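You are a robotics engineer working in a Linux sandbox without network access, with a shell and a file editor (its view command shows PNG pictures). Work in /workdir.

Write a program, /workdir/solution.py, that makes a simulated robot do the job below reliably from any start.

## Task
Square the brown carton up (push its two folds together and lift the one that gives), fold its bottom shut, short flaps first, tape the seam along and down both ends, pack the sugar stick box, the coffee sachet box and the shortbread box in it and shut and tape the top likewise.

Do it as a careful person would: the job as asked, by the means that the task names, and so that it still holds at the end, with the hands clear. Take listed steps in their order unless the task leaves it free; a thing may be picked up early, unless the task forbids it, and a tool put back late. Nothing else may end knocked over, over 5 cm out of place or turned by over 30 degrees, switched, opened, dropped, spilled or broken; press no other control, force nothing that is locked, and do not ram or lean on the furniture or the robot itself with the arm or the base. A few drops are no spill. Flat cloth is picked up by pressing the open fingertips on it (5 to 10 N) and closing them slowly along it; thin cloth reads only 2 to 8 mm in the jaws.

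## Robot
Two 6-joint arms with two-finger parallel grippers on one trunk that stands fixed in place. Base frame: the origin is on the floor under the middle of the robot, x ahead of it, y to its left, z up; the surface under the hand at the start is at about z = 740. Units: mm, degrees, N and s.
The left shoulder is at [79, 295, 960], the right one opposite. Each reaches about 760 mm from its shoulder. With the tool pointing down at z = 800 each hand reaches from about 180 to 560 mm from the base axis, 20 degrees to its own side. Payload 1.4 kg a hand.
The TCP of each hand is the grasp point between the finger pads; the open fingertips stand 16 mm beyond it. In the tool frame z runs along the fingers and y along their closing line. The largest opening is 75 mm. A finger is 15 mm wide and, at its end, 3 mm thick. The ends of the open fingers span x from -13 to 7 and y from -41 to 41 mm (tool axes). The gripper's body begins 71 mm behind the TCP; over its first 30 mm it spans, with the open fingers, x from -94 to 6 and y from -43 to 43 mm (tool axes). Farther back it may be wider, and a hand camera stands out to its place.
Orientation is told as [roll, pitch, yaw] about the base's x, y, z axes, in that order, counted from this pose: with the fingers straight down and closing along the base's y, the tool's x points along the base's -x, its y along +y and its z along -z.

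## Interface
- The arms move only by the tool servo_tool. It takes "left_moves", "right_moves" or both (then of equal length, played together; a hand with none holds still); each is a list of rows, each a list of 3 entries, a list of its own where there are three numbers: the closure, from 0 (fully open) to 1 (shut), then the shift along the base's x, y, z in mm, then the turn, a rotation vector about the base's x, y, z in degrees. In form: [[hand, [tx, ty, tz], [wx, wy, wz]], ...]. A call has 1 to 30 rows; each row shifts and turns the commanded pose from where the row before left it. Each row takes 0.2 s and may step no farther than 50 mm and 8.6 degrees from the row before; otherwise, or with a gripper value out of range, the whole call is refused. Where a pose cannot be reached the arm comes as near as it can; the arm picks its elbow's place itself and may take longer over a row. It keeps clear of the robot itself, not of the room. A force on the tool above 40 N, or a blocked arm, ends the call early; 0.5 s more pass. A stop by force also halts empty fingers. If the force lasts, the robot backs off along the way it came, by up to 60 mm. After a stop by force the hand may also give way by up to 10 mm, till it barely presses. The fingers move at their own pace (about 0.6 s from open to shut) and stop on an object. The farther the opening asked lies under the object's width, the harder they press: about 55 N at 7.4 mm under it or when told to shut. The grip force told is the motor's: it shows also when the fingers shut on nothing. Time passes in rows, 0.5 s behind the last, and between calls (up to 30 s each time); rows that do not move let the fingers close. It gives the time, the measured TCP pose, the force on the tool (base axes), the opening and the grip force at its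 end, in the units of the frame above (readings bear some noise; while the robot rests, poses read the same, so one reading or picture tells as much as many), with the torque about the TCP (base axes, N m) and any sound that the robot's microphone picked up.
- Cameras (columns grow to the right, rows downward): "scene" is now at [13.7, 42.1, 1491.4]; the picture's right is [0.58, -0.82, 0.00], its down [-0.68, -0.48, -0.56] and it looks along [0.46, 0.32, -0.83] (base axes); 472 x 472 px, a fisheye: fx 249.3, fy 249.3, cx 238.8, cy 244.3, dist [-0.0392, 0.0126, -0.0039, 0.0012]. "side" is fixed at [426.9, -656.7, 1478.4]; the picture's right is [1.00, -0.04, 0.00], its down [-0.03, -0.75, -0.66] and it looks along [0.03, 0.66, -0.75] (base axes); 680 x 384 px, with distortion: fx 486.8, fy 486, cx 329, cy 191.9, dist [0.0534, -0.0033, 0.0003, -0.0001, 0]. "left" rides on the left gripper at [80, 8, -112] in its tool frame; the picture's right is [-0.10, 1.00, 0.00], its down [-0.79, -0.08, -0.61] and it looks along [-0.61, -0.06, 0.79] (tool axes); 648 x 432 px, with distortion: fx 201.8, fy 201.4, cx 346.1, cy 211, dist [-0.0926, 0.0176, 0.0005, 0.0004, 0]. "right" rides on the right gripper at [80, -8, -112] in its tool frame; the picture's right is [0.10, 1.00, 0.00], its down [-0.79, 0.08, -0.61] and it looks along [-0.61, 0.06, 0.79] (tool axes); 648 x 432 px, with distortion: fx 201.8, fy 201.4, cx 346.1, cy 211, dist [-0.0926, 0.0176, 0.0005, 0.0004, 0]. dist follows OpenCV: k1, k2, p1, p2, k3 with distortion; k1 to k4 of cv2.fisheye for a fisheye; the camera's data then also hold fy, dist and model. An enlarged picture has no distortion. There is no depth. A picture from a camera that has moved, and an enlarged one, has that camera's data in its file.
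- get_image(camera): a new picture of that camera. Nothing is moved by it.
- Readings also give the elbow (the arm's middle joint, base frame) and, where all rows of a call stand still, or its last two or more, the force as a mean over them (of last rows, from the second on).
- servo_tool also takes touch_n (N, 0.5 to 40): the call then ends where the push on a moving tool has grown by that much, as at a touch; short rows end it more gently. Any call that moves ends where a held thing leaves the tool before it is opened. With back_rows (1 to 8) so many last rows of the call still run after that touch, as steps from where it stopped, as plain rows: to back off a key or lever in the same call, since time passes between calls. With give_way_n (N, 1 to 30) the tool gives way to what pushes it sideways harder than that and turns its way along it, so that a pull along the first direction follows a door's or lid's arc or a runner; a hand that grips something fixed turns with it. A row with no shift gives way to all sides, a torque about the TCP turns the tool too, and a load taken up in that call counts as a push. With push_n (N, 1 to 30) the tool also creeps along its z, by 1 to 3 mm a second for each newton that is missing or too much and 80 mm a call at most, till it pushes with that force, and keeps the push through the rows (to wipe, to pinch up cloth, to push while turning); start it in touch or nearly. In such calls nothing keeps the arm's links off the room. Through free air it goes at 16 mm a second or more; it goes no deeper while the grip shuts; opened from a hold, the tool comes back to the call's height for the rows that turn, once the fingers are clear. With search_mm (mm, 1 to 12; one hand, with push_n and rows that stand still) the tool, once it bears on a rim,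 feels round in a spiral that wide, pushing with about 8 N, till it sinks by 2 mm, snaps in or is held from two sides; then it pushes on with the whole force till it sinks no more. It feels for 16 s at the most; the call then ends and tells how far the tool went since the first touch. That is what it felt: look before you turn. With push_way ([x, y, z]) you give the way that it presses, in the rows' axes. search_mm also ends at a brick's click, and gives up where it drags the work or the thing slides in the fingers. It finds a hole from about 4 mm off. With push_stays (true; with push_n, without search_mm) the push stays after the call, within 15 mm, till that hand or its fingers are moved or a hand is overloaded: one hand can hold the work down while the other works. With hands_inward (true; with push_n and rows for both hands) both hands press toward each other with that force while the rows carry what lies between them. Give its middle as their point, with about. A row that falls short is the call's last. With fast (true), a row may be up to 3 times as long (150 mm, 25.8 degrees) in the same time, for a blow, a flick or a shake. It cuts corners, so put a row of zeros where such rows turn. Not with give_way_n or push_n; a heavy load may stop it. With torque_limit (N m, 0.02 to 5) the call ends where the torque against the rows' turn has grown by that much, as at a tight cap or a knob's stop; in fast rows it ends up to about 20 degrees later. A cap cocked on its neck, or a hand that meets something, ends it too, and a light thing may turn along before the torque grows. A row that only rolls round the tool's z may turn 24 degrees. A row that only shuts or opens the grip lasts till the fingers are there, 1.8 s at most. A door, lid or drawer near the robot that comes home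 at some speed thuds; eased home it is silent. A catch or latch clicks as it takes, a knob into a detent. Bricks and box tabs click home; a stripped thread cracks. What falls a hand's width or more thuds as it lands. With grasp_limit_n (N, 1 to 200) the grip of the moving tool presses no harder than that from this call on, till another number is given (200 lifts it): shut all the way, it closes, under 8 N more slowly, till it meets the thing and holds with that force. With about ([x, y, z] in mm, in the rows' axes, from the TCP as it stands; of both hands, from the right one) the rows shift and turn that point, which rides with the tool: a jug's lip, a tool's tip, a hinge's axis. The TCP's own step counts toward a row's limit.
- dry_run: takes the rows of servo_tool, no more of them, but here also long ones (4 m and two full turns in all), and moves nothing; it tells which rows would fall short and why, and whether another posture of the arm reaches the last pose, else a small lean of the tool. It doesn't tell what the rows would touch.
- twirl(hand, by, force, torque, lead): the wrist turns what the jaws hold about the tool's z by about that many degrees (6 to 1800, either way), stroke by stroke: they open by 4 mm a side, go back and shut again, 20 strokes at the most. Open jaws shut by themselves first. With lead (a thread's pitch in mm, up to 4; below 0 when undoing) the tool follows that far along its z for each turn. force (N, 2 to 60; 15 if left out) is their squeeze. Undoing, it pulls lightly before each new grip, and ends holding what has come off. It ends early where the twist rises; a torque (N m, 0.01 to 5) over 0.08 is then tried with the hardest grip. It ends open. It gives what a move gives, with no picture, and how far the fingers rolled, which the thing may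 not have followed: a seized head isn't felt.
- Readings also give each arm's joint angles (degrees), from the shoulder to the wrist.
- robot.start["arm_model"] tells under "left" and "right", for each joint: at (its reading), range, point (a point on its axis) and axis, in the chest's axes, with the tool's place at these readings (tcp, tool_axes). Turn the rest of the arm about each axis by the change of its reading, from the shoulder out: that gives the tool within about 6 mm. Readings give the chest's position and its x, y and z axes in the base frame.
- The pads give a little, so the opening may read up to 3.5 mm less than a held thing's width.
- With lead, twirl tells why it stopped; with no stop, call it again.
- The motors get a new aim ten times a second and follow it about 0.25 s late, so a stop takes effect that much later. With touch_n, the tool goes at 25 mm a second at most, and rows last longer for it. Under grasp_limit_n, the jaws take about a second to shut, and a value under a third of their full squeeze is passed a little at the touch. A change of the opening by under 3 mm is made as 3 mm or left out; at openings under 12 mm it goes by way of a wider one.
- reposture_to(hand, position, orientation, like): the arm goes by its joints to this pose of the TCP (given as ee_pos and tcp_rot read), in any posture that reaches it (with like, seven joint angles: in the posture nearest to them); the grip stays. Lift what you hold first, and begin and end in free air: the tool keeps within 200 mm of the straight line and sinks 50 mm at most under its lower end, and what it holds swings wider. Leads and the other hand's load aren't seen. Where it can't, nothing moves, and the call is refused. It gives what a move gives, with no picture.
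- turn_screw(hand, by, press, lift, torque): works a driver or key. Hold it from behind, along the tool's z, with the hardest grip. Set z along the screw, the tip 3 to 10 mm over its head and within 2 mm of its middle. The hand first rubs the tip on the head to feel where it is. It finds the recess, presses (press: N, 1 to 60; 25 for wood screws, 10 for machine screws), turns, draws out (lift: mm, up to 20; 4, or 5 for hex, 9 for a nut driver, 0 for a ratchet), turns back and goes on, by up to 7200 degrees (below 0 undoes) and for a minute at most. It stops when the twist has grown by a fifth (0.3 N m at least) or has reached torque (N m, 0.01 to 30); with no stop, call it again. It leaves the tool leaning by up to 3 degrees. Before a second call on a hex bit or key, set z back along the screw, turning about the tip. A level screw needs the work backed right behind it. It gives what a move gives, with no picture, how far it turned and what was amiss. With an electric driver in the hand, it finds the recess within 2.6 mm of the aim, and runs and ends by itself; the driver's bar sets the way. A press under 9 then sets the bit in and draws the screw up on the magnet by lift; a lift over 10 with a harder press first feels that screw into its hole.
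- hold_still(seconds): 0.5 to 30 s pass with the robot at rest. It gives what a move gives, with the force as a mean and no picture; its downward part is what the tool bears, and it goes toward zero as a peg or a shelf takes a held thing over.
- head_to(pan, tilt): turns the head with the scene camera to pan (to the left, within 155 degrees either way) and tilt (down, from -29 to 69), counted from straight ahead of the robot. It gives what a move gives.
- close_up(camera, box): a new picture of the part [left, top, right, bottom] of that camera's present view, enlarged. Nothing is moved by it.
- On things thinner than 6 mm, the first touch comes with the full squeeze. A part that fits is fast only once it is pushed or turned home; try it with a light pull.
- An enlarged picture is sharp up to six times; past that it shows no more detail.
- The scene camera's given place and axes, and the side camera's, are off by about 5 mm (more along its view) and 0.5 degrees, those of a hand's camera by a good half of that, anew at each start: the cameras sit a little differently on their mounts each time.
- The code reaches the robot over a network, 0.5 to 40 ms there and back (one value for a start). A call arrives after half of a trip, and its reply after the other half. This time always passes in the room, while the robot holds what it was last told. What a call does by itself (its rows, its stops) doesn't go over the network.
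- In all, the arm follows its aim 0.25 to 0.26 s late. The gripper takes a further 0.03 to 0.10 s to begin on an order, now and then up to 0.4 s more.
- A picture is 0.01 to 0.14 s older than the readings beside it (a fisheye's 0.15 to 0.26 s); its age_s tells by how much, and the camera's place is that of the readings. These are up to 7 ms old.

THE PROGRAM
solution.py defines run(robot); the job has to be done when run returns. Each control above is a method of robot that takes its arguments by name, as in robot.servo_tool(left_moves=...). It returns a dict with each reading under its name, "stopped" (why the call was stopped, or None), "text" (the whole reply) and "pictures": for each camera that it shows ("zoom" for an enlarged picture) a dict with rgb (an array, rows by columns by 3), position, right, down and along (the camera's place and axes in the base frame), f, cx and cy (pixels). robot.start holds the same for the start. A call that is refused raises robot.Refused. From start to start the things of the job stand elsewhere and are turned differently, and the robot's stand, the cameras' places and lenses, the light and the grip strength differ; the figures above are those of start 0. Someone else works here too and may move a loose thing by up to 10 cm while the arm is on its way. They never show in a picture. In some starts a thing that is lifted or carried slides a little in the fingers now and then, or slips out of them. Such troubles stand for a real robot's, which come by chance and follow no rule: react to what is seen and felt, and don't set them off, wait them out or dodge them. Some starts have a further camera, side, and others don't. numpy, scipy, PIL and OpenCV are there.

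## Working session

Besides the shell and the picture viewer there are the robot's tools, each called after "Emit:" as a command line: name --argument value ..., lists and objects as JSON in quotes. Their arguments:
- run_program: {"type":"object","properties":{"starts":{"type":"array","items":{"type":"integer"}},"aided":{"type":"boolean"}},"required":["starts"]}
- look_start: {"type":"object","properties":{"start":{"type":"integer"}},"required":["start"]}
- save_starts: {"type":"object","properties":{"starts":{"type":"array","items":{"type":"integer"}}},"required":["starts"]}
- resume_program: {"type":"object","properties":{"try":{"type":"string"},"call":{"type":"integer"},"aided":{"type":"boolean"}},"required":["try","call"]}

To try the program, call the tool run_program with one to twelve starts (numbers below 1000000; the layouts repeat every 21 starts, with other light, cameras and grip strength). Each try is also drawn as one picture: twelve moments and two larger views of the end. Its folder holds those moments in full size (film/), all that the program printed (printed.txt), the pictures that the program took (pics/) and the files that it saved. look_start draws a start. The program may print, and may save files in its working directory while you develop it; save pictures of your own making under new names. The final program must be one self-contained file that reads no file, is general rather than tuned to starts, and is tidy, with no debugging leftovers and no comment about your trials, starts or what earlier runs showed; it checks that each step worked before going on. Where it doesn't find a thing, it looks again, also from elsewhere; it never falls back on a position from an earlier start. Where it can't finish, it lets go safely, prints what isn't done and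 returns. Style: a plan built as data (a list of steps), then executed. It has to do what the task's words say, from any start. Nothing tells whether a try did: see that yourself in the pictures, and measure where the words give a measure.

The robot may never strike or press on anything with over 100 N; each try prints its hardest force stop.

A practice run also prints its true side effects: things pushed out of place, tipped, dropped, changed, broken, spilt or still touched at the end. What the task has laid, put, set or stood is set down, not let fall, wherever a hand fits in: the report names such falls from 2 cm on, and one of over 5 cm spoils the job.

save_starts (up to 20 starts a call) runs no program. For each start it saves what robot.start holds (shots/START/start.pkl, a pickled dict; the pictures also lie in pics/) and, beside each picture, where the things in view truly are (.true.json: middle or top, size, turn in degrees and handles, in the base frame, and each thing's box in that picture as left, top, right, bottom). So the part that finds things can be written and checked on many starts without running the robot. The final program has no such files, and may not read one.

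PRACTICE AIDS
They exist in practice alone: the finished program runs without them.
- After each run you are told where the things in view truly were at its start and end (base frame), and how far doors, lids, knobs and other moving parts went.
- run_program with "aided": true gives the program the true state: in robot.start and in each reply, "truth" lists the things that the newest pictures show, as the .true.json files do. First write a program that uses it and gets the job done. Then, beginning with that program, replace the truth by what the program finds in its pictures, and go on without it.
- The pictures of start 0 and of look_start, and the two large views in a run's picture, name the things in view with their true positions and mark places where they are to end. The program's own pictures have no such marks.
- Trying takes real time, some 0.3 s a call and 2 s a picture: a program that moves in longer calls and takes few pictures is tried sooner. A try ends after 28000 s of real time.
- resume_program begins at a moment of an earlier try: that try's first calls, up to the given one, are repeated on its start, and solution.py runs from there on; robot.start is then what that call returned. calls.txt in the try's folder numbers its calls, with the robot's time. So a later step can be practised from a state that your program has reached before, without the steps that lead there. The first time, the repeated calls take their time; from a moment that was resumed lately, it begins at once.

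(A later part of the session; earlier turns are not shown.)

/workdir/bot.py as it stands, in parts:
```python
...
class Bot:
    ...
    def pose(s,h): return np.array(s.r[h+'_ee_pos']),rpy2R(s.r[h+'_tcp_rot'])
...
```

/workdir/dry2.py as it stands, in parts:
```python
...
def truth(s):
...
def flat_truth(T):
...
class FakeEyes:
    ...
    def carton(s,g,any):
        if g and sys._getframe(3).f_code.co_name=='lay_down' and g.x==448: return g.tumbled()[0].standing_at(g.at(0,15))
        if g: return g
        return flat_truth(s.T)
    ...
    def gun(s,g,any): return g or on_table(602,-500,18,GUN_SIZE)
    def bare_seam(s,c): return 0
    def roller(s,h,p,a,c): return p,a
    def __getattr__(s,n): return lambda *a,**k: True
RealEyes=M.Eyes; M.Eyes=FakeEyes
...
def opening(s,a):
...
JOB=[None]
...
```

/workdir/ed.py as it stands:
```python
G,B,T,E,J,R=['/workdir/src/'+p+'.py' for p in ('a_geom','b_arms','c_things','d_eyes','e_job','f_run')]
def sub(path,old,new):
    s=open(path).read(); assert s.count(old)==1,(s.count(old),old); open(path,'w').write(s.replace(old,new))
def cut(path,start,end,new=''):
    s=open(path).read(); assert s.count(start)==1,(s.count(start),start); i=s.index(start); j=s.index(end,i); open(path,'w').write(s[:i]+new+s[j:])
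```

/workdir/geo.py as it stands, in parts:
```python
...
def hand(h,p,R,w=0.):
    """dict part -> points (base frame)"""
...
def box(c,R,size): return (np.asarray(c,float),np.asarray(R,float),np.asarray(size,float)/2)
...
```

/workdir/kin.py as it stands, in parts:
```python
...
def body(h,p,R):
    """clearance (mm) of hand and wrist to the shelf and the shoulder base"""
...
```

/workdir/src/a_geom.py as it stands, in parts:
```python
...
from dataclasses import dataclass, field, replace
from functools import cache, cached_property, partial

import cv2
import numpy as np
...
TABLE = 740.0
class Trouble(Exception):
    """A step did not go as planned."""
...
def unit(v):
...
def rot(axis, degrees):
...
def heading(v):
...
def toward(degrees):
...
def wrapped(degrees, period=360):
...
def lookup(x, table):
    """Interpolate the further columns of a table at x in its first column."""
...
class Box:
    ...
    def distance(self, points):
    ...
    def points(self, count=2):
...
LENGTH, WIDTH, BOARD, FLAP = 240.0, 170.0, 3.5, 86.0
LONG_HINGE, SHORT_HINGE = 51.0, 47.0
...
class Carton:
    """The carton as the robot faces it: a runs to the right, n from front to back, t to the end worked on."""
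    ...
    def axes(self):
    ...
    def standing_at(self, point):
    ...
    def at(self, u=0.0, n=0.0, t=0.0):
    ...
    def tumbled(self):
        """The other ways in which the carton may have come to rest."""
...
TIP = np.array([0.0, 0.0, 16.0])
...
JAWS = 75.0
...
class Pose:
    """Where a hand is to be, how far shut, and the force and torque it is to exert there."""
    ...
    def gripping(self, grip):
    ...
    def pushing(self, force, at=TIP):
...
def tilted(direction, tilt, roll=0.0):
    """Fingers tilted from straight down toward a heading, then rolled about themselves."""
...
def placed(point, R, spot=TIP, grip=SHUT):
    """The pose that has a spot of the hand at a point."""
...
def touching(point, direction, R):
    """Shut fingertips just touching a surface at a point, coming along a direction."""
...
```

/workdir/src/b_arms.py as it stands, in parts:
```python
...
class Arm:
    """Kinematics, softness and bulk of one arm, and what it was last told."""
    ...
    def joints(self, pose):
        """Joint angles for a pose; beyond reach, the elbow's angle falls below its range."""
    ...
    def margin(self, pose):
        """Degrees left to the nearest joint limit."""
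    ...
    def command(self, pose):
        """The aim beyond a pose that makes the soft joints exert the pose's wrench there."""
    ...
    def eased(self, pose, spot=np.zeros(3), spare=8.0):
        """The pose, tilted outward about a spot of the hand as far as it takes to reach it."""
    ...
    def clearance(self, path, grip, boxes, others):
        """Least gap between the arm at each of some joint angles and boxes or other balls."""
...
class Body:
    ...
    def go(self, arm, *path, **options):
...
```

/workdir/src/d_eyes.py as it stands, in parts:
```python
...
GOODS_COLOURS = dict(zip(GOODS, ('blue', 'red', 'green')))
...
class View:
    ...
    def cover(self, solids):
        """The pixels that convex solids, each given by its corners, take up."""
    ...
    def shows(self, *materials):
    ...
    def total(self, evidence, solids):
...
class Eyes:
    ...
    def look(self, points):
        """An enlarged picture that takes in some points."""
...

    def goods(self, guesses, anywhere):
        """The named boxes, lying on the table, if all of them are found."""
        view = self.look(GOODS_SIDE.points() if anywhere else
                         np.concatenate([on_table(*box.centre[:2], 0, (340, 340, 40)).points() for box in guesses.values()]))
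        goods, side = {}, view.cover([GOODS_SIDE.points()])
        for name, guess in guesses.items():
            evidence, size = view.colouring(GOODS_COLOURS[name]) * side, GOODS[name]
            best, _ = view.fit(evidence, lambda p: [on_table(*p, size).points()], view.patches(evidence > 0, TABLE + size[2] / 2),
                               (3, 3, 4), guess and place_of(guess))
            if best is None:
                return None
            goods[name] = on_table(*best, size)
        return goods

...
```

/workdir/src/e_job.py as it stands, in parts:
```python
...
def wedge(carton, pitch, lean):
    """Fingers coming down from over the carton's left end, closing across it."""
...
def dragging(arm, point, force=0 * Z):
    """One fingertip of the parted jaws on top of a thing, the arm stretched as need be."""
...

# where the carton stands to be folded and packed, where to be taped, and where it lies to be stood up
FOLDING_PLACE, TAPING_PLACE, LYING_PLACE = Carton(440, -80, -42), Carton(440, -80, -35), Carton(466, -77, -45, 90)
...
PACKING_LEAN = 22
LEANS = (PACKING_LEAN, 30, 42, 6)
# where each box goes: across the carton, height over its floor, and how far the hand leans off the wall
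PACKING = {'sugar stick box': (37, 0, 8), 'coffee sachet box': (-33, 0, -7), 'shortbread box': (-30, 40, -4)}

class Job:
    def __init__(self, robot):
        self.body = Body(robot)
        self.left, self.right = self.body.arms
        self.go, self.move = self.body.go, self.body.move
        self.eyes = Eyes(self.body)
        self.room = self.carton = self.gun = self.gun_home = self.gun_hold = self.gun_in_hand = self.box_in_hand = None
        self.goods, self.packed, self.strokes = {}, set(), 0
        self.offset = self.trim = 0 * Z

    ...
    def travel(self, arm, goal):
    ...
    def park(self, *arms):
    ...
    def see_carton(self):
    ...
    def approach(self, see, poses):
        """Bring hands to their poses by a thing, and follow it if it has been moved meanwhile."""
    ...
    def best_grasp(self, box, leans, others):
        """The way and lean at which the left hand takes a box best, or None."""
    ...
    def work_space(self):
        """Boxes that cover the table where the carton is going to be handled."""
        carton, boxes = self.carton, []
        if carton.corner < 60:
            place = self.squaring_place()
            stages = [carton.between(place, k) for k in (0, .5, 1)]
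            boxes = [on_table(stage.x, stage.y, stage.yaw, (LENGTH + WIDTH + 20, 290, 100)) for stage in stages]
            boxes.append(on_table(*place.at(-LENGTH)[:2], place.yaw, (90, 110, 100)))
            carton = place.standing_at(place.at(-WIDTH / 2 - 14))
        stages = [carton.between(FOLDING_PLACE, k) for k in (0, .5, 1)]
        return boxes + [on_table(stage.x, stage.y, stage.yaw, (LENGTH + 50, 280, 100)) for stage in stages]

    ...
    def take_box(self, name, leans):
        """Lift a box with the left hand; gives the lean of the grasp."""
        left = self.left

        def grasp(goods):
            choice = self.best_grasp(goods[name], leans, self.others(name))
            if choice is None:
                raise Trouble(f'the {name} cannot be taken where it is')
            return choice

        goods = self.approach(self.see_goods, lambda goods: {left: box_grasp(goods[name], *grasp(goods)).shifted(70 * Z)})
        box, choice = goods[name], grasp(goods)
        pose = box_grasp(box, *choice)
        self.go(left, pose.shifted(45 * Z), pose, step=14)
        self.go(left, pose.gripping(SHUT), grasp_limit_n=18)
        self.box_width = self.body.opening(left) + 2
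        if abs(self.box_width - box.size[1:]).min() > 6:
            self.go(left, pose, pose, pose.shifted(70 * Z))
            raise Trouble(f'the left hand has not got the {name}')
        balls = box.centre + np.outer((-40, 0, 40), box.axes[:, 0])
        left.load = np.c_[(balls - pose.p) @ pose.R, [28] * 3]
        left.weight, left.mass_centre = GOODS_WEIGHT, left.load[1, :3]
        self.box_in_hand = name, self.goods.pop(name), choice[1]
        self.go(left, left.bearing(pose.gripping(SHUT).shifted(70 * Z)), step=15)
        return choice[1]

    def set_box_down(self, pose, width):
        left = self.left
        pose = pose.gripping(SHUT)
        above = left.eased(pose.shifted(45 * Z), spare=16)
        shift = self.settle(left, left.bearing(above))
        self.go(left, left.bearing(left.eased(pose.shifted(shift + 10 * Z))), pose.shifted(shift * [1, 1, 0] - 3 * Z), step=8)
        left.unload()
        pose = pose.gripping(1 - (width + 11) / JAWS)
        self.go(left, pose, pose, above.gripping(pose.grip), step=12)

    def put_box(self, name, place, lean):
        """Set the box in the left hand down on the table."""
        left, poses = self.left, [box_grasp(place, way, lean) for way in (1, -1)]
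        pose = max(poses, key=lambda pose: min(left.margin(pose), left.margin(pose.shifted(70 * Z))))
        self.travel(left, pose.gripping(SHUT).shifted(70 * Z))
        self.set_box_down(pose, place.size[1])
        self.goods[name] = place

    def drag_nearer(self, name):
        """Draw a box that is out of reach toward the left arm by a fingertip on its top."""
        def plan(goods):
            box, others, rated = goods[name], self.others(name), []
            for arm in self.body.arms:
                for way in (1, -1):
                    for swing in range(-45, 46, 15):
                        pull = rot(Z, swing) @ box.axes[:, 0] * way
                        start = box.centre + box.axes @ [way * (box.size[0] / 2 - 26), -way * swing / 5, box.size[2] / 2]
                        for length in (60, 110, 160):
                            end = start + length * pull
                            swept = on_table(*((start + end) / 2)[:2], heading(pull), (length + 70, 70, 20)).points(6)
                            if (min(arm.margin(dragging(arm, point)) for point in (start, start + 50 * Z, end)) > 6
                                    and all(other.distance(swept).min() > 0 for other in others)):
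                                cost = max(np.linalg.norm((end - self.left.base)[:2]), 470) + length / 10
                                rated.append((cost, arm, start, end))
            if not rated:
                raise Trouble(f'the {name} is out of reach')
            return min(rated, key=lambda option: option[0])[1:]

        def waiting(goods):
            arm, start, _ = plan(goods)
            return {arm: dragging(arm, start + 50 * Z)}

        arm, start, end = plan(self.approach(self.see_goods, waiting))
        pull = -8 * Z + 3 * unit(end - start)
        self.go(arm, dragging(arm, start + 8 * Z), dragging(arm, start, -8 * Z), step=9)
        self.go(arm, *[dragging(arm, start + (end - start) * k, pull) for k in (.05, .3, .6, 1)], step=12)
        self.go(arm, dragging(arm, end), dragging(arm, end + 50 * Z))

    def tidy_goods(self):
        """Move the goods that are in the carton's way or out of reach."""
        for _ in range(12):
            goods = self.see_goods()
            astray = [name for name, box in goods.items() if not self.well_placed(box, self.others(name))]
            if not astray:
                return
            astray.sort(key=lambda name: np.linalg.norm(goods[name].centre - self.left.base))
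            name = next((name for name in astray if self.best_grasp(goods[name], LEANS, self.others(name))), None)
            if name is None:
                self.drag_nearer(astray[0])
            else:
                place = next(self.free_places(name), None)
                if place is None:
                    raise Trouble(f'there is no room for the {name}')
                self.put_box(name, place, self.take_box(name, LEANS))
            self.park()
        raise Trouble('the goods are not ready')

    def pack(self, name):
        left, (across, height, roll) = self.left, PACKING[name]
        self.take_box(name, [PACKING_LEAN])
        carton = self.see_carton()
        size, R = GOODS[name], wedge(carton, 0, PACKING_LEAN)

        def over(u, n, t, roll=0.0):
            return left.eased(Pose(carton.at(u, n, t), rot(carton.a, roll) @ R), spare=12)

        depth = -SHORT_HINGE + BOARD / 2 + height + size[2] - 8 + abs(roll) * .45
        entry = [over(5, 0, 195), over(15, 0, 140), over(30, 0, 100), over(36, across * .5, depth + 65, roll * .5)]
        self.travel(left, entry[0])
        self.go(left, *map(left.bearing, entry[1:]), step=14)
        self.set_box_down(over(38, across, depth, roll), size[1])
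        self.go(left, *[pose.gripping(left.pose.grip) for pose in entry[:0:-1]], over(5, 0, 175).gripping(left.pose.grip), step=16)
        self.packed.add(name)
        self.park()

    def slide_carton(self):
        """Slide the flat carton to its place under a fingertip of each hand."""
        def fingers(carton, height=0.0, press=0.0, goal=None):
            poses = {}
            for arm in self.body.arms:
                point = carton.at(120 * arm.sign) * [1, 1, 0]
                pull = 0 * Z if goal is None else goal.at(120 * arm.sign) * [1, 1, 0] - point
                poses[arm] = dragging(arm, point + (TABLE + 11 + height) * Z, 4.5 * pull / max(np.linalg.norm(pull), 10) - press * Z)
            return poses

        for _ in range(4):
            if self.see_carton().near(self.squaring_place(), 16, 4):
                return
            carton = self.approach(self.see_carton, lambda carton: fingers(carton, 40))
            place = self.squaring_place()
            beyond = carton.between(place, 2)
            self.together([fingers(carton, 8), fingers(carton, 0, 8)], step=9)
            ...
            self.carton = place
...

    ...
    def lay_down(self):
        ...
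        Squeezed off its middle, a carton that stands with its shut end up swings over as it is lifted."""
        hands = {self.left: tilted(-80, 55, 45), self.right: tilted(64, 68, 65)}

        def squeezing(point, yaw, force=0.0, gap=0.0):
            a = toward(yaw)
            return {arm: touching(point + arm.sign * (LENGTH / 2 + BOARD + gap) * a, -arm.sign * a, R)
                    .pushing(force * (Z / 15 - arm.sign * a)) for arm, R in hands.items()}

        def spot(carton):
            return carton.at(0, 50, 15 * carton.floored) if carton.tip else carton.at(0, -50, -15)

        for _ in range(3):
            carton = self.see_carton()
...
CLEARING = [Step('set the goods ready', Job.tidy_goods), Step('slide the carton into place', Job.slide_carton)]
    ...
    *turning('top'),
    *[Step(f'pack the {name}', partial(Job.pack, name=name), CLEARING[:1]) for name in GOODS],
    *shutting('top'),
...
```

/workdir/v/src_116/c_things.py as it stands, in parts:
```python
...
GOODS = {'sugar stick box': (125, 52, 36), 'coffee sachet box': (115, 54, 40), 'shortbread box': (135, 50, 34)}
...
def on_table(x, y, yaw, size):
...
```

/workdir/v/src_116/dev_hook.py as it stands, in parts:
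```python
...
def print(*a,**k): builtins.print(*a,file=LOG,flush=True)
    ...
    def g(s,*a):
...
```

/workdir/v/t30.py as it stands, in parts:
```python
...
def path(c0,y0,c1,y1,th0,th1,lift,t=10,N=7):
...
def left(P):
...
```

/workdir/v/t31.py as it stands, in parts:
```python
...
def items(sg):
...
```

```bash
cd /workdir; python3 - <<'E'
from ed import *
sub(J,"""        self.box_width = self.body.opening(left) + 2
        if abs(self.box_width - box.size[1:]).min() > 6:
""","""        if abs(self.body.opening(left) + 2 - box.size[1:]).min() > 6:
""")
sub(J,"""# where each box goes: across the carton, height over its floor, and how far the hand leans off the wall
PACKING = {'sugar stick box': (37, 0, 8), 'coffee sachet box': (-33, 0, -7), 'shortbread box': (-30, 40, -4)}""",
"""# where each box goes: across the carton, how far the hand leans off the wall, and on which other box
PACKING = {'sugar stick box': (37, 8, None), 'coffee sachet box': (-33, -7, None), 'shortbread box': (-30, -4, 'coffee sachet box')}""")
sub(J,"self.goods, self.packed, self.strokes = {}, set(), 0","self.goods, self.packed, self.strokes = {}, {}, 0")
sub(J,"def set_box_down(self, pose, width):","def set_box_down(self, pose):")
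sub(J,"pose = pose.gripping(1 - (width + 11) / JAWS)","pose = pose.gripping(1 - (self.body.opening(left) + 13) / JAWS)")
sub(J,"self.set_box_down(pose, place.size[1])","self.set_box_down(pose)")
cut(J,"    def pack(self, name):","    def slide_carton","""    def put_in(self, name):
        \"\"\"Set a box down in the carton; gives the height at which its top then lies over the floor.\"\"\"
        left, (across, roll, under) = self.left, PACKING[name]
        self.take_box(name, [PACKING_LEAN])
        carton, size, floor = self.see_carton(), GOODS[name], self.packed.get(under, 0)
        top = floor + size[1] + size[2] - self.body.opening(left) - 2

        def over(u, n, t, roll=0.0):
            return left.eased(Pose(carton.at(u, n, t), rot(carton.a, roll) @ wedge(carton, 0, PACKING_LEAN)), spare=12)

        depth = -SHORT_HINGE + BOARD / 2 + floor + size[2] - 8 + abs(roll) * .45
        entry = [over(5, 0, 195), over(15, 0, 140), over(30, 0, 100), over(36, across * .5, depth + 65, roll * .5)]
        self.travel(left, entry[0])
        self.go(left, *map(left.bearing, entry[1:]), step=14)
        self.set_box_down(over(38, across, depth, roll))
        self.go(left, *[pose.gripping(left.pose.grip) for pose in entry[:0:-1]], over(5, 0, 175).gripping(left.pose.grip), step=16)
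        self.park()
        return top

    def pack(self, name):
        top = GOODS[name][2]
        for _ in range(3):
            if self.eyes.shows_inside(self.see_carton(), name):
                self.packed[name] = top
                self.goods.pop(name, None)
                return
            self.tidy_goods()
            top = self.put_in(name)
        raise Trouble(f'the {name} is not in the carton')

""")
sub(J,"partial(Job.pack, name=name), CLEARING[:1])","partial(Job.pack, name=name))")
sub(E,"    def goods(self, guesses","""    def shows_inside(self, carton, name):
        \"\"\"Whether a box is to be seen through the open top of the carton.\"\"\"
        mouth = Box(carton.at(t=LONG_HINGE + FLAP), carton.axes, np.array([LENGTH, WIDTH, 0]) * .9).points()
        view = self.look(np.r_[mouth, mouth - 100 * Z])
        area = view.cover([on_table(carton.x, carton.y, carton.yaw, (*GOODS[name][:2], 0)).points()]).sum()
        print('   inside', name, round(view.total(1.0 * view.shows(GOODS_COLOURS[name]), [mouth]) / area, 2))
        return view.total(1.0 * view.shows(GOODS_COLOURS[name]), [mouth]) > .15 * area

    def goods(self, guesses""")
s=open('dry2.py').read()
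s=s.replace("""        if g and sys._getframe(3).f_code.co_name=='lay_down' and g.x==448: return g.tumbled()[0].standing_at(g.at(0,15))
""","")
s=s.replace("    def bare_seam(s,c): return 0\n","    def bare_seam(s,c): return 0\n    def shows_inside(s,c,n): return n not in JOB[0].goods\n")
open('dry2.py','w').write(s)
E
python3 dry2.py 99 0; python3 dry2.py 2 5 7 9 14
```

```text
0 look round t=10
0 set the goods ready t=10
0 slide the carton into place t=29
    square_up:1348 err(105, 'right') 
    square_up:1348 err(118, 'right') 
    square_up:1348 err(118, 'right') 
    raise_fold:1363<square_up:1372 err(96, 'right') 
0 square the carton up t=101
0 lay the carton with its bottom toward the robot t=131
0 stand the carton bottom up t=160
0 lay the tape gun ready t=174
    push_flap:1098<fold_left_flap:1492 gap(33, 'rail', 'wrist') 
    push_flap:1098<fold_left_flap:1492 gap(24, 'rail', 'wrist') 
    push_flap:1098<fold_left_flap:1492 gap(20, 'rail', 'wrist') 
    push_flap:1098<fold_left_flap:1492 gap(29, 'rail', 'wrist') 
0 fold the left bottom flap t=239
0 fold the right bottom flap t=300
0 fold the long bottom flaps t=337
   tips 1.9 2.8
0 hold the bottom shut t=356
0 take the tape gun to the bottom t=390
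0 tape the bottom t=454
0 lay the tape gun beside the bottom t=474
0 see that the bottom is taped t=474
0 lay the carton with its top toward the robot t=507
0 stand the carton top up t=536
0 pack the sugar stick box t=572
0 pack the coffee sachet box t=609
0 pack the shortbread box t=644
0 lay the tape gun ready t=644
    push_flap:1098<fold_left_flap:1492 gap(30, 'rail', 'wrist') 
    push_flap:1098<fold_left_flap:1492 gap(19, 'rail', 'wrist') 
    push_flap:1098<fold_left_flap:1492 gap(18, 'rail', 'wrist') 
    push_flap:1098<fold_left_flap:1492 gap(26, 'rail', 'wrist') 
0 fold the left top flap t=706
0 fold the right top flap t=766
0 fold the long top flaps t=803
   tips 1.9 2.8
0 hold the top shut t=824
0 take the tape gun to the top t=855
0 tape the top t=919
0 lay the tape gun beside the top t=938
0 see that the top is taped t=938
0 put the tape gun back t=953
    drag shortbread box [615.  42.] -> [606.7 198.5]
    carry shortbread box [606.7 198.5] -> [580. 100.] -45
    drag coffee sachet box [754. 114.] -> [711.2 245.4]
    drag coffee sachet box [711.2 245.4] -> [599.9 315.1]
    drag_nearer:1244<tidy_goods:1257 err(105, 'left') 
    carry coffee sachet box [484. 147.] -> [485. 150.] 0
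    drag shortbread box [641. 289.] -> [567.5 404.6]
    carry sugar stick box [351. 130.] -> [355. 125.] 45
    carry coffee sachet box [514.  32.] -> [530. 100.] -45
    drag shortbread box [654.  10.] -> [503.5   6.7]
    carry shortbread box [503.5   6.7] -> [580. 200.] -45
    carry shortbread box [672. 132.] -> [590. 225.] 0
    drag sugar stick box [ 718. -134.] -> [ 747.3 -172.5]
    drag sugar stick box [ 747.3 -172.5] -> [684.2 -24.1]
    drag sugar stick box [684.2 -24.1] -> [662.3  16.4]
    drag sugar stick box [662.3  16.4] -> [651.1 127.1]
    drag sugar stick box [651.1 127.1] -> [626.   45.2]
    drag sugar stick box [626.   45.2] -> [597.6  18.1]
    drag sugar stick box [597.6  18.1] -> [635.8 102. ]
    drag sugar stick box [635.8 102. ] -> [624.6  55.5]
    drag sugar stick box [624.6  55.5] -> [635.6 104.4]
    drag sugar stick box [635.6 104.4] -> [628.5  57.1]
    drag sugar stick box [628.5  57.1] -> [636.  106.2]
14 set the goods ready TROUBLE the goods are not ready
```

```bash
cd /workdir; python3 - <<'E'
from ed import *
cut(J,"    def drag_nearer(self, name):","    def tidy_goods","""    def drag_nearer(self, name):
        \"\"\"Tow a box that is out of reach toward the left arm by a fingertip on its top.\"\"\"
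        def plan(goods):
            box, others, rated = goods[name], self.others(name), []
            for arm, way, aside in product(self.body.arms, (1, -1), range(-75, 76, 15)):
                points = towing(box, way, heading(self.left.base - box.centre) + aside)
                for count, point in enumerate(points, 1):
                    if (min(arm.margin(dragging(arm, point + height * Z)) for height in (0, 50)) < 6
                            or min(other.distance(point - 20 * Z) for other in others) < 40):
                        break
                    if count > 3:
                        rated.append((max(np.linalg.norm((point - self.left.base)[:2]), 470) + 2 * count, arm, points[:count]))
            if not rated:
                raise Trouble(f'the {name} is out of reach')
            return min(rated, key=lambda option: option[0])[1:]

        def waiting(goods):
            arm, points = plan(goods)
            return {arm: dragging(arm, points[0] + 50 * Z)}

        arm, points = plan(self.approach(self.see_goods, waiting))
        self.go(arm, dragging(arm, points[0] + 8 * Z), dragging(arm, points[0], -8 * Z), step=9)
        self.go(arm, *[dragging(arm, point, 3 * unit(point - last) - 8 * Z) for last, point in zip(points, points[1:])], step=12)
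        self.go(arm, dragging(arm, points[-1]), dragging(arm, points[-1] + 50 * Z))

""")
sub(J,"# where the carton stands to be folded","""def towing(box, way, direction):
    \"\"\"The path of a fingertip that tows a box by one end. It swings round gently, as a pull across the box would tip it.\"\"\"
    axis = heading(way * box.axes[:, 0])
    swing = np.clip(wrapped(direction - axis), -45, 45)
    points = [box.centre + box.axes @ [way * (box.size[0] / 2 - 26), -way * swing / 5, box.size[2] / 2]]
    for _ in range(10):
        swing = np.clip(wrapped(direction - axis), -45, 45)
        points.append(points[-1] + 20 * toward(axis + swing))
        axis += swing / 4
    return points


# where the carton stands to be folded""")
sub(G,"from functools import cache, cached_property, partial\n","from functools import cache, cached_property, partial\nfrom itertools import product\n")
E
python3 dry2.py 2 5 7 9 14;  python3 dry2.py 6 1 2 3 4 6 8 10 11 12 13 15 16 17 18 19 20 | grep -v "square_up\|carry"
```

```text
    drag shortbread box [615.  42.] -> [560.4 112.7]
    drag coffee sachet box [754. 114.] -> [644.3 210.4]
    carry coffee sachet box [644.3 210.4] -> [580. 300.] 0
    drag_nearer:1252<tidy_goods:1265 err(102, 'left') 
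    carry coffee sachet box [484. 147.] -> [485. 150.] 0
    drag shortbread box [641. 289.] -> [573.8 366.8]
    carry sugar stick box [351. 130.] -> [355. 125.] 45
    carry coffee sachet box [514.  32.] -> [530. 100.] -45
    drag shortbread box [654.  10.] -> [540.8 -13. ]
    carry shortbread box [540.8 -13. ] -> [580. 200.] -45
    carry shortbread box [672. 132.] -> [590. 225.] 0
    drag sugar stick box [ 718. -134.] -> [ 709.3 -235.2]
    drag sugar stick box [ 709.3 -235.2] -> [725.2 -50.5]
    drag sugar stick box [725.2 -50.5] -> [658.7 122.7]
    drag sugar stick box [658.7 122.7] -> [645.3  51.5]
    drag sugar stick box [645.3  51.5] -> [655.9 100.7]
    drag sugar stick box [655.9 100.7] -> [625.5  18.7]
    drag sugar stick box [625.5  18.7] -> [644.   93.6]
    drag sugar stick box [644.   93.6] -> [639.   58.8]
    drag sugar stick box [639.   58.8] -> [645.4  96.9]
    drag sugar stick box [645.4  96.9] -> [641.4  65.3]
    drag sugar stick box [641.4  65.3] -> [646.7  99.8]
    drag_nearer:1251<tidy_goods:1265 err(100, 'left') 
    drag_nearer:1252<tidy_goods:1265 err(108, 'left') 
14 set the goods ready TROUBLE the goods are not ready
    together:1056<lay_down:1423 {'rcam/rW': -1, 'rrail/rd': -1, 'rcam/bW': 2, 'rcam/ru': 2, 'rrail/bd': 4}
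    together:1056<lay_down:1425 {'rcam/rW': -1, 'rcam/ru': 2, 'rrail/rd': -1, 'rrail/bd': 4}
    together:1056<slide_carton:1321 err(97, 'left') 
    together:1056<lay_down:1423 {'rcam/rW': -1, 'rrail/rd': -1, 'rcam/bW': 2, 'rcam/ru': 2, 'rrail/bd': 4}
    together:1056<lay_down:1425 {'rcam/rW': -1, 'rcam/ru': 2, 'rrail/rd': -1, 'rrail/bd': 4}
    together:1056<lay_down:1423 {'rcam/rW': -1}
    together:1056<lay_down:1425 {'rcam/rW': -1}
    together:1056<lay_down:1423 {'rcam/rW': -1, 'rcam/bW': 2, 'rcam/ru': 4, 'rrail/rd': -1}
    together:1056<lay_down:1425 {'rcam/rW': -1, 'rcam/ru': 4, 'rrail/rd': -1}
    together:1056<lay_down:1423 {'rcam/rW': -1}
    together:1056<lay_down:1425 {'rcam/rW': 0}
```

```bash
cd /workdir; python3 - <<'E'
from dry2 import *
T=truth(14); print(flat_truth(T)); print({k:(T[k]['centre'],T[k]['yaw']) for k in GOODS})
E
cp shots/14/pics/000_scene.png v/a.png; cat > v/q1.py <<'E'
import sys; sys.path.insert(0,'/workdir')
from dry2 import *
L,R=Arm('left'),Arm('right')
def sq(arm,p,a,Rm,gap=0,f=0): return touching(p+arm.sign*(LENGTH/2+BOARD+gap)*a,-arm.sign*a,Rm).pushing(-f*arm.sign*a)
def body(arm,Rm,yaw):
    """clearance of the hand's bulk from the carton's end plane region, for all swings"""
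    a=toward(yaw); P=sq(arm,np.array([450,-90,900.]),a,Rm); H=geo.hand(arm.side,P.p,P.R,0); pts=np.concatenate([v for k,v in H.items() if k[0]!='f' or k=='fore']); m=99
    for tip in ((0,30,60,90,105) if yaw>-60 else (90,)):
        ax=rot(a,-tip)@rot(Z,yaw); box=Box(np.array([450,-90,900.])+ax@([0,50,-27] if yaw>-60 else [0,50,0]),ax,np.array([247,177,190 if yaw>-60 else 274]))
        m=min(m,box.distance(pts).min())
    return m
def ok(arm,c,Rm):
    m=99
    for h,gap,f in ((125,40,0),(125,0,10),(175,0,10)):
        P=sq(arm,c.at(0,-50*(c.yaw>-60))*[1,1,0]+(TABLE+h)*Z,c.a,Rm,gap,f); m=min(m,arm.margin(P))
        if m<0: return m
        m=min(m,arm.clearance([arm.joints(P)],1,[],np.zeros((1,4)))[0]+3)
        if f: m=min(m,arm.margin(arm.command(P))+4)
    return m
ring=[(0,0)]+[(r*np.cos(t),r*np.sin(t)) for r in (50,100) for t in np.radians(np.arange(0,360,60))]
for arm,ds in ((L,range(-110,-20,15)),(R,range(50,125,10))):
  for yaw,c0 in ((-33,(445,-85)),(-47,(480,-60)),(-80,(420,-60))):
    out=[]
    for d in ds:
        for tilt in (20,30,40,50,60,70):
            for roll in range(-90,100,30):
                Rm=tilted(d,tilt,roll); b=body(arm,Rm,yaw)
                if b<10: continue
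                m=np.array([ok(arm,Carton(c0[0]+x,c0[1]+y,yaw),Rm) for x,y in ring]); out.append((int((m>5).sum()),round(min(m[:7].min(),b)),round(b),d,tilt,roll))
    out.sort(reverse=True); print(arm.side,yaw,out[:10])
print(body(R,tilted(67,60,75),-45),body(L,tilted(-87,62,30),-45))
E
python3 v/q1.py
```

```text
Carton(x=np.float64(495.5), y=np.float64(-254.5), yaw=np.float64(-94.54533530874883), tip=90.0, corner=2.0, floored=False, flaps={'left': 0.0, 'right': 0.0, 'front': 0.0, 'back': 0.0})
{'sugar stick box': ([718.0, -134.0, 758.0], -38.0), 'coffee sachet box': ([550.0, 93.0, 760.0], -94.0), 'shortbread box': ([672.0, 132.0, 757.0], 129.0)}
left -33 [(13, 31, 31, -35, 40, 30), (13, 31, 31, -35, 40, -30), (13, 31, 31, -50, 40, 30), (13, 30, 41, -35, 50, 60), (13, 30, 30, -35, 40, 60), (13, 30, 30, -35, 40, 0), (13, 30, 30, -50, 40, 0), (13, 29, 30, -35, 40, -60), (13, 29, 29, -35, 40, 90), (13, 29, 29, -50, 40, 60)]
left -47 [(13, 31, 31, -35, 40, 30), (13, 31, 31, -50, 40, -30), (13, 31, 31, -65, 40, 30), (13, 30, 31, -35, 40, -30), (13, 30, 31, -50, 40, 30), (13, 30, 30, -35, 40, 0), (13, 30, 30, -50, 40, 0), (13, 29, 30, -50, 40, -60), (13, 29, 29, -65, 40, 0), (13, 27, 29, -65, 40, 60)]
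left -80 [(13, 47, 52, -65, 30, -90), (13, 45, 60, -80, 40, 0), (13, 45, 60, -80, 40, -30), (13, 45, 58, -80, 40, -90), (13, 45, 51, -65, 30, 0), (13, 45, 47, -50, 30, -60), (13, 44, 59, -80, 40, -60), (13, 44, 51, -65, 30, -60), (13, 44, 50, -65, 30, -30), (13, 44, 49, -65, 30, 30)]
right -33 [(10, -1, 11, 70, 50, 60), (10, -2, 11, 70, 50, 90), (9, -4, 12, 70, 30, 0), (9, -4, 11, 70, 40, 30), (9, -6, 11, 70, 20, -30), (8, -14, 11, 80, 20, -30), (8, -15, 11, 70, 40, 90), (8, -20, 12, 80, 30, 0), (7, -28, 14, 80, 40, 30), (7, -30, 13, 70, 30, 90)]
right -47 [(13, 12, 12, 60, 60, 60), (13, 11, 11, 60, 70, 90), (13, 11, 11, 60, 60, 90), (12, 13, 13, 60, 50, 90), (12, 13, 13, 60, 50, 60), (12, 12, 12, 60, 40, 30), (12, 12, 12, 60, 30, 0), (12, 11, 11, 50, 30, 0), (12, 10, 10, 70, 30, -30), (12, 10, 10, 50, 40, 90)]
right -80 [(13, 45, 46, 50, 30, 90), (13, 44, 44, 60, 40, 90), (13, 44, 44, 60, 40, 60), (13, 41, 41, 50, 40, 90), (13, 41, 41, 50, 30, 60), (13, 40, 44, 60, 50, 60), (13, 39, 43, 70, 40, 0), (13, 39, 39, 50, 30, 30), (13, 38, 50, 60, 30, 90), (13, 38, 42, 60, 30, 30)]
14.299090404593844 26.96109064971705
```

View /workdir/v/a.png

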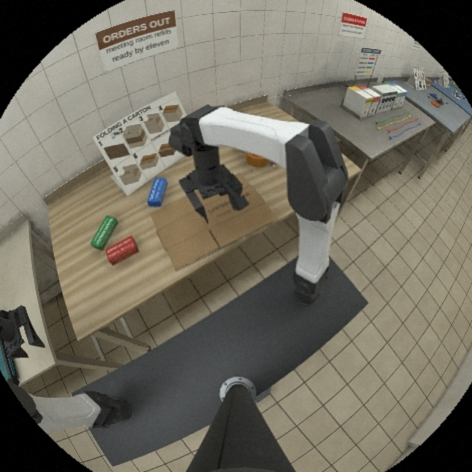

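```bash
cd /workdir; python3 - <<'E'
from ed import *
cut(J,"        hands = {self.left: tilted(-80, 55, 45)","        def spot(carton)","""        def squeezing(point, yaw, force=0.0, gap=0.0):
            poses = {}
            for arm, R in ((self.left, tilted(-70, 50, 30)), (self.right, tilted(*lookup(yaw, [(-80, 60, 45), (-47, 64, 57), (-33, 74, 57)]), 72))):
                inward = -arm.sign * toward(yaw)
                wall = point - (LENGTH / 2 + BOARD + gap) * inward
                poses[arm] = touching(wall, inward, arm.eased(placed(wall, R), TIP).R).pushing(force * (inward + Z / 15))
            return poses

""")
sub(J,'''        """Boxes that cover the table where the carton is going to be handled."""
        carton, boxes = self.carton, []
''','''        """Boxes that cover the table where the carton is going to be handled, and where goods are to be towed."""
        carton, boxes = self.carton, []
        for box in self.goods.values():
            if self.best_grasp(box, LEANS, []) is None:
                way = heading(self.left.base - box.centre)
                boxes.append(on_table(*(box.centre + 100 * toward(way))[:2], way, (200, 130, 100)))
''')
sub(J,"            boxes = [on_table(stage.x, stage.y, stage.yaw, (LENGTH + WIDTH + 20","            boxes += [on_table(stage.x, stage.y, stage.yaw, (LENGTH + WIDTH + 20")
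E
time python3 dry2.py 2 5 7 9 14;  python3 dry2.py 6 1 2 3 4 6 8 10 11 12 13 15 16 17 18 19 20 | grep -v "square_up\|carry"; python3 dry2.py 18 0 | grep -A3 "see that"
```

```text
    carry sugar stick box [483. 202.] -> [480. 225.] 0
    drag shortbread box [615.  42.] -> [562.4 126. ]
    carry shortbread box [562.4 126. ] -> [555. 325.] 0
    drag coffee sachet box [754. 114.] -> [644.3 210.4]
    carry coffee sachet box [644.3 210.4] -> [580. 150.] 45
    drag_nearer:1256<tidy_goods:1269 err(102, 'left') 
    carry coffee sachet box [484. 147.] -> [485. 150.] 0
    drag shortbread box [641. 289.] -> [573.8 366.8]
    carry sugar stick box [351. 130.] -> [355. 125.] 45
    carry coffee sachet box [514.  32.] -> [505. 200.] 0
    drag shortbread box [654.  10.] -> [518.1  82.1]
    carry shortbread box [518.1  82.1] -> [580. 100.] 0
    carry shortbread box [672. 132.] -> [590. 225.] 0
    drag sugar stick box [ 718. -134.] -> [ 709.3 -235.2]
    drag sugar stick box [ 709.3 -235.2] -> [725.2 -50.5]
    carry coffee sachet box [550.  93.] -> [590. 125.] 0
    drag sugar stick box [725.2 -50.5] -> [603.2  34.2]
    carry sugar stick box [603.2  34.2] -> [440. 150.] 0
    drag_nearer:1255<tidy_goods:1269 err(100, 'left') 
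    drag_nearer:1256<tidy_goods:1269 err(109, 'left') 
    together:1056<lay_down:1428 {'rcam/rW': 1, 'rrail/rd': 0, 'rcam/bW': 3, 'rrail/bd': 3}
    together:1056<lay_down:1430 {'rcam/rW': 1, 'rrail/rd': 0, 'rcam/bW': 5}
    together:1056<slide_carton:1325 err(97, 'left') 
    together:1056<lay_down:1428 {'rcam/rW': 1, 'rrail/rd': 0, 'rcam/bW': 3, 'rrail/bd': 3}
    together:1056<lay_down:1430 {'rcam/rW': 1, 'rrail/rd': 0, 'rcam/bW': 5}
    together:1056<lay_down:1428 {'rcam/bW': 3}
    together:1056<lay_down:1428 {'rcam/rW': 4, 'rcam/bW': 3, 'rrail/bd': 3}
    together:1056<lay_down:1430 {'rcam/rW': 3}
    together:1056<lay_down:1428 {'rcam/bW': 3}
0 see that the bottom is taped t=474
0 lay the carton with its top toward the robot t=509
0 stand the carton top up t=538
0 pack the sugar stick box t=574
real	0m20.827s
user	0m20.841s
sys	0m0.124s
```

```bash
cd /workdir; ls; wc -l src/*; cat build.py; cat sm.sh pr.sh
```

```text
__pycache__
bot.py
build.py
dev.py
dry.py
dry2.py
ed.py
fitk.py
geo.py
gun.py
kin.py
lab.py
last.sh
lib0.py
looks.py
mont.py
overview.py
pics
pm.py
pr.sh
raw.pkl
runs
s2.py
shots
sm.sh
solution.py
src
srch.py
st.py
start0
stn.py
tp2.py
v
vis.py
  284 src/a_geom.py
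  242 src/b_arms.py
   46 src/c_things.py
  302 src/d_eyes.py
  179 src/dev_hook.py
  846 src/e_job.py
   19 src/f_run.py
 1918 total
import sys
parts=['a_geom','b_arms','c_things','d_eyes','e_job']
def source(extra=()):
    import os
    return ''.join(open(f'/workdir/src/{p}.py').read() for p in parts+list(extra) if os.path.exists(f'/workdir/src/{p}.py'))
if __name__=='__main__':
    # build.py final | build.py dev [k=v ...]
    if sys.argv[1]=='final': s=source(['f_run'])
    else: s=source(['f_run'])+'\n\nOPT='+repr(dict(a.split('=',1) for a in sys.argv[2:]))+'\n'+open('/workdir/src/dev_hook.py').read()
    open('/workdir/solution.py','w').write(s)
    for a in sys.argv[2:]:
        if a.startswith('exp='): open('/workdir/solution.py','a').write('\n'+open(a[4:]).read())
#!/bin/bash
# sm.sh PREFIX : only the unusual lines of the logs
for d in $(ls -d runs/${1}*); do echo "== $d"; grep -E "FAILED|!!|stop|moved|NOT SEEN|Error|line |Not done|packed and|tape the|pack the|tint|tips|TRUE" $d/log.txt | grep -v "^Could\|(448,-95) yaw -45 l86 r86 f90 b90 -> (4[67].,-[78].)" | cut -c1-170 | sed 's/  */ /g;s/\. / /g;s/\.\]/]/g;s/\[ /[/g' | awk '/tint/{m=99;for(i=2;i<=NF;i++){g=$i;gsub(/[^0-9-]/,"",g);if(g+0<m)m=g+0}; printf " tintmin %d\n",m;next}{print}'; done
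#!/bin/bash
# pr.sh [prefix] : log of the newest run(s)
for d in $(ls -d runs/${1:-$(ls runs | tail -1)}*); do echo "== $d"; cut -c1-190 $d/log.txt | sed 's/  */ /g;s/\. / /g;s/\.\]/]/g;s/\[ /[/g'; done
```

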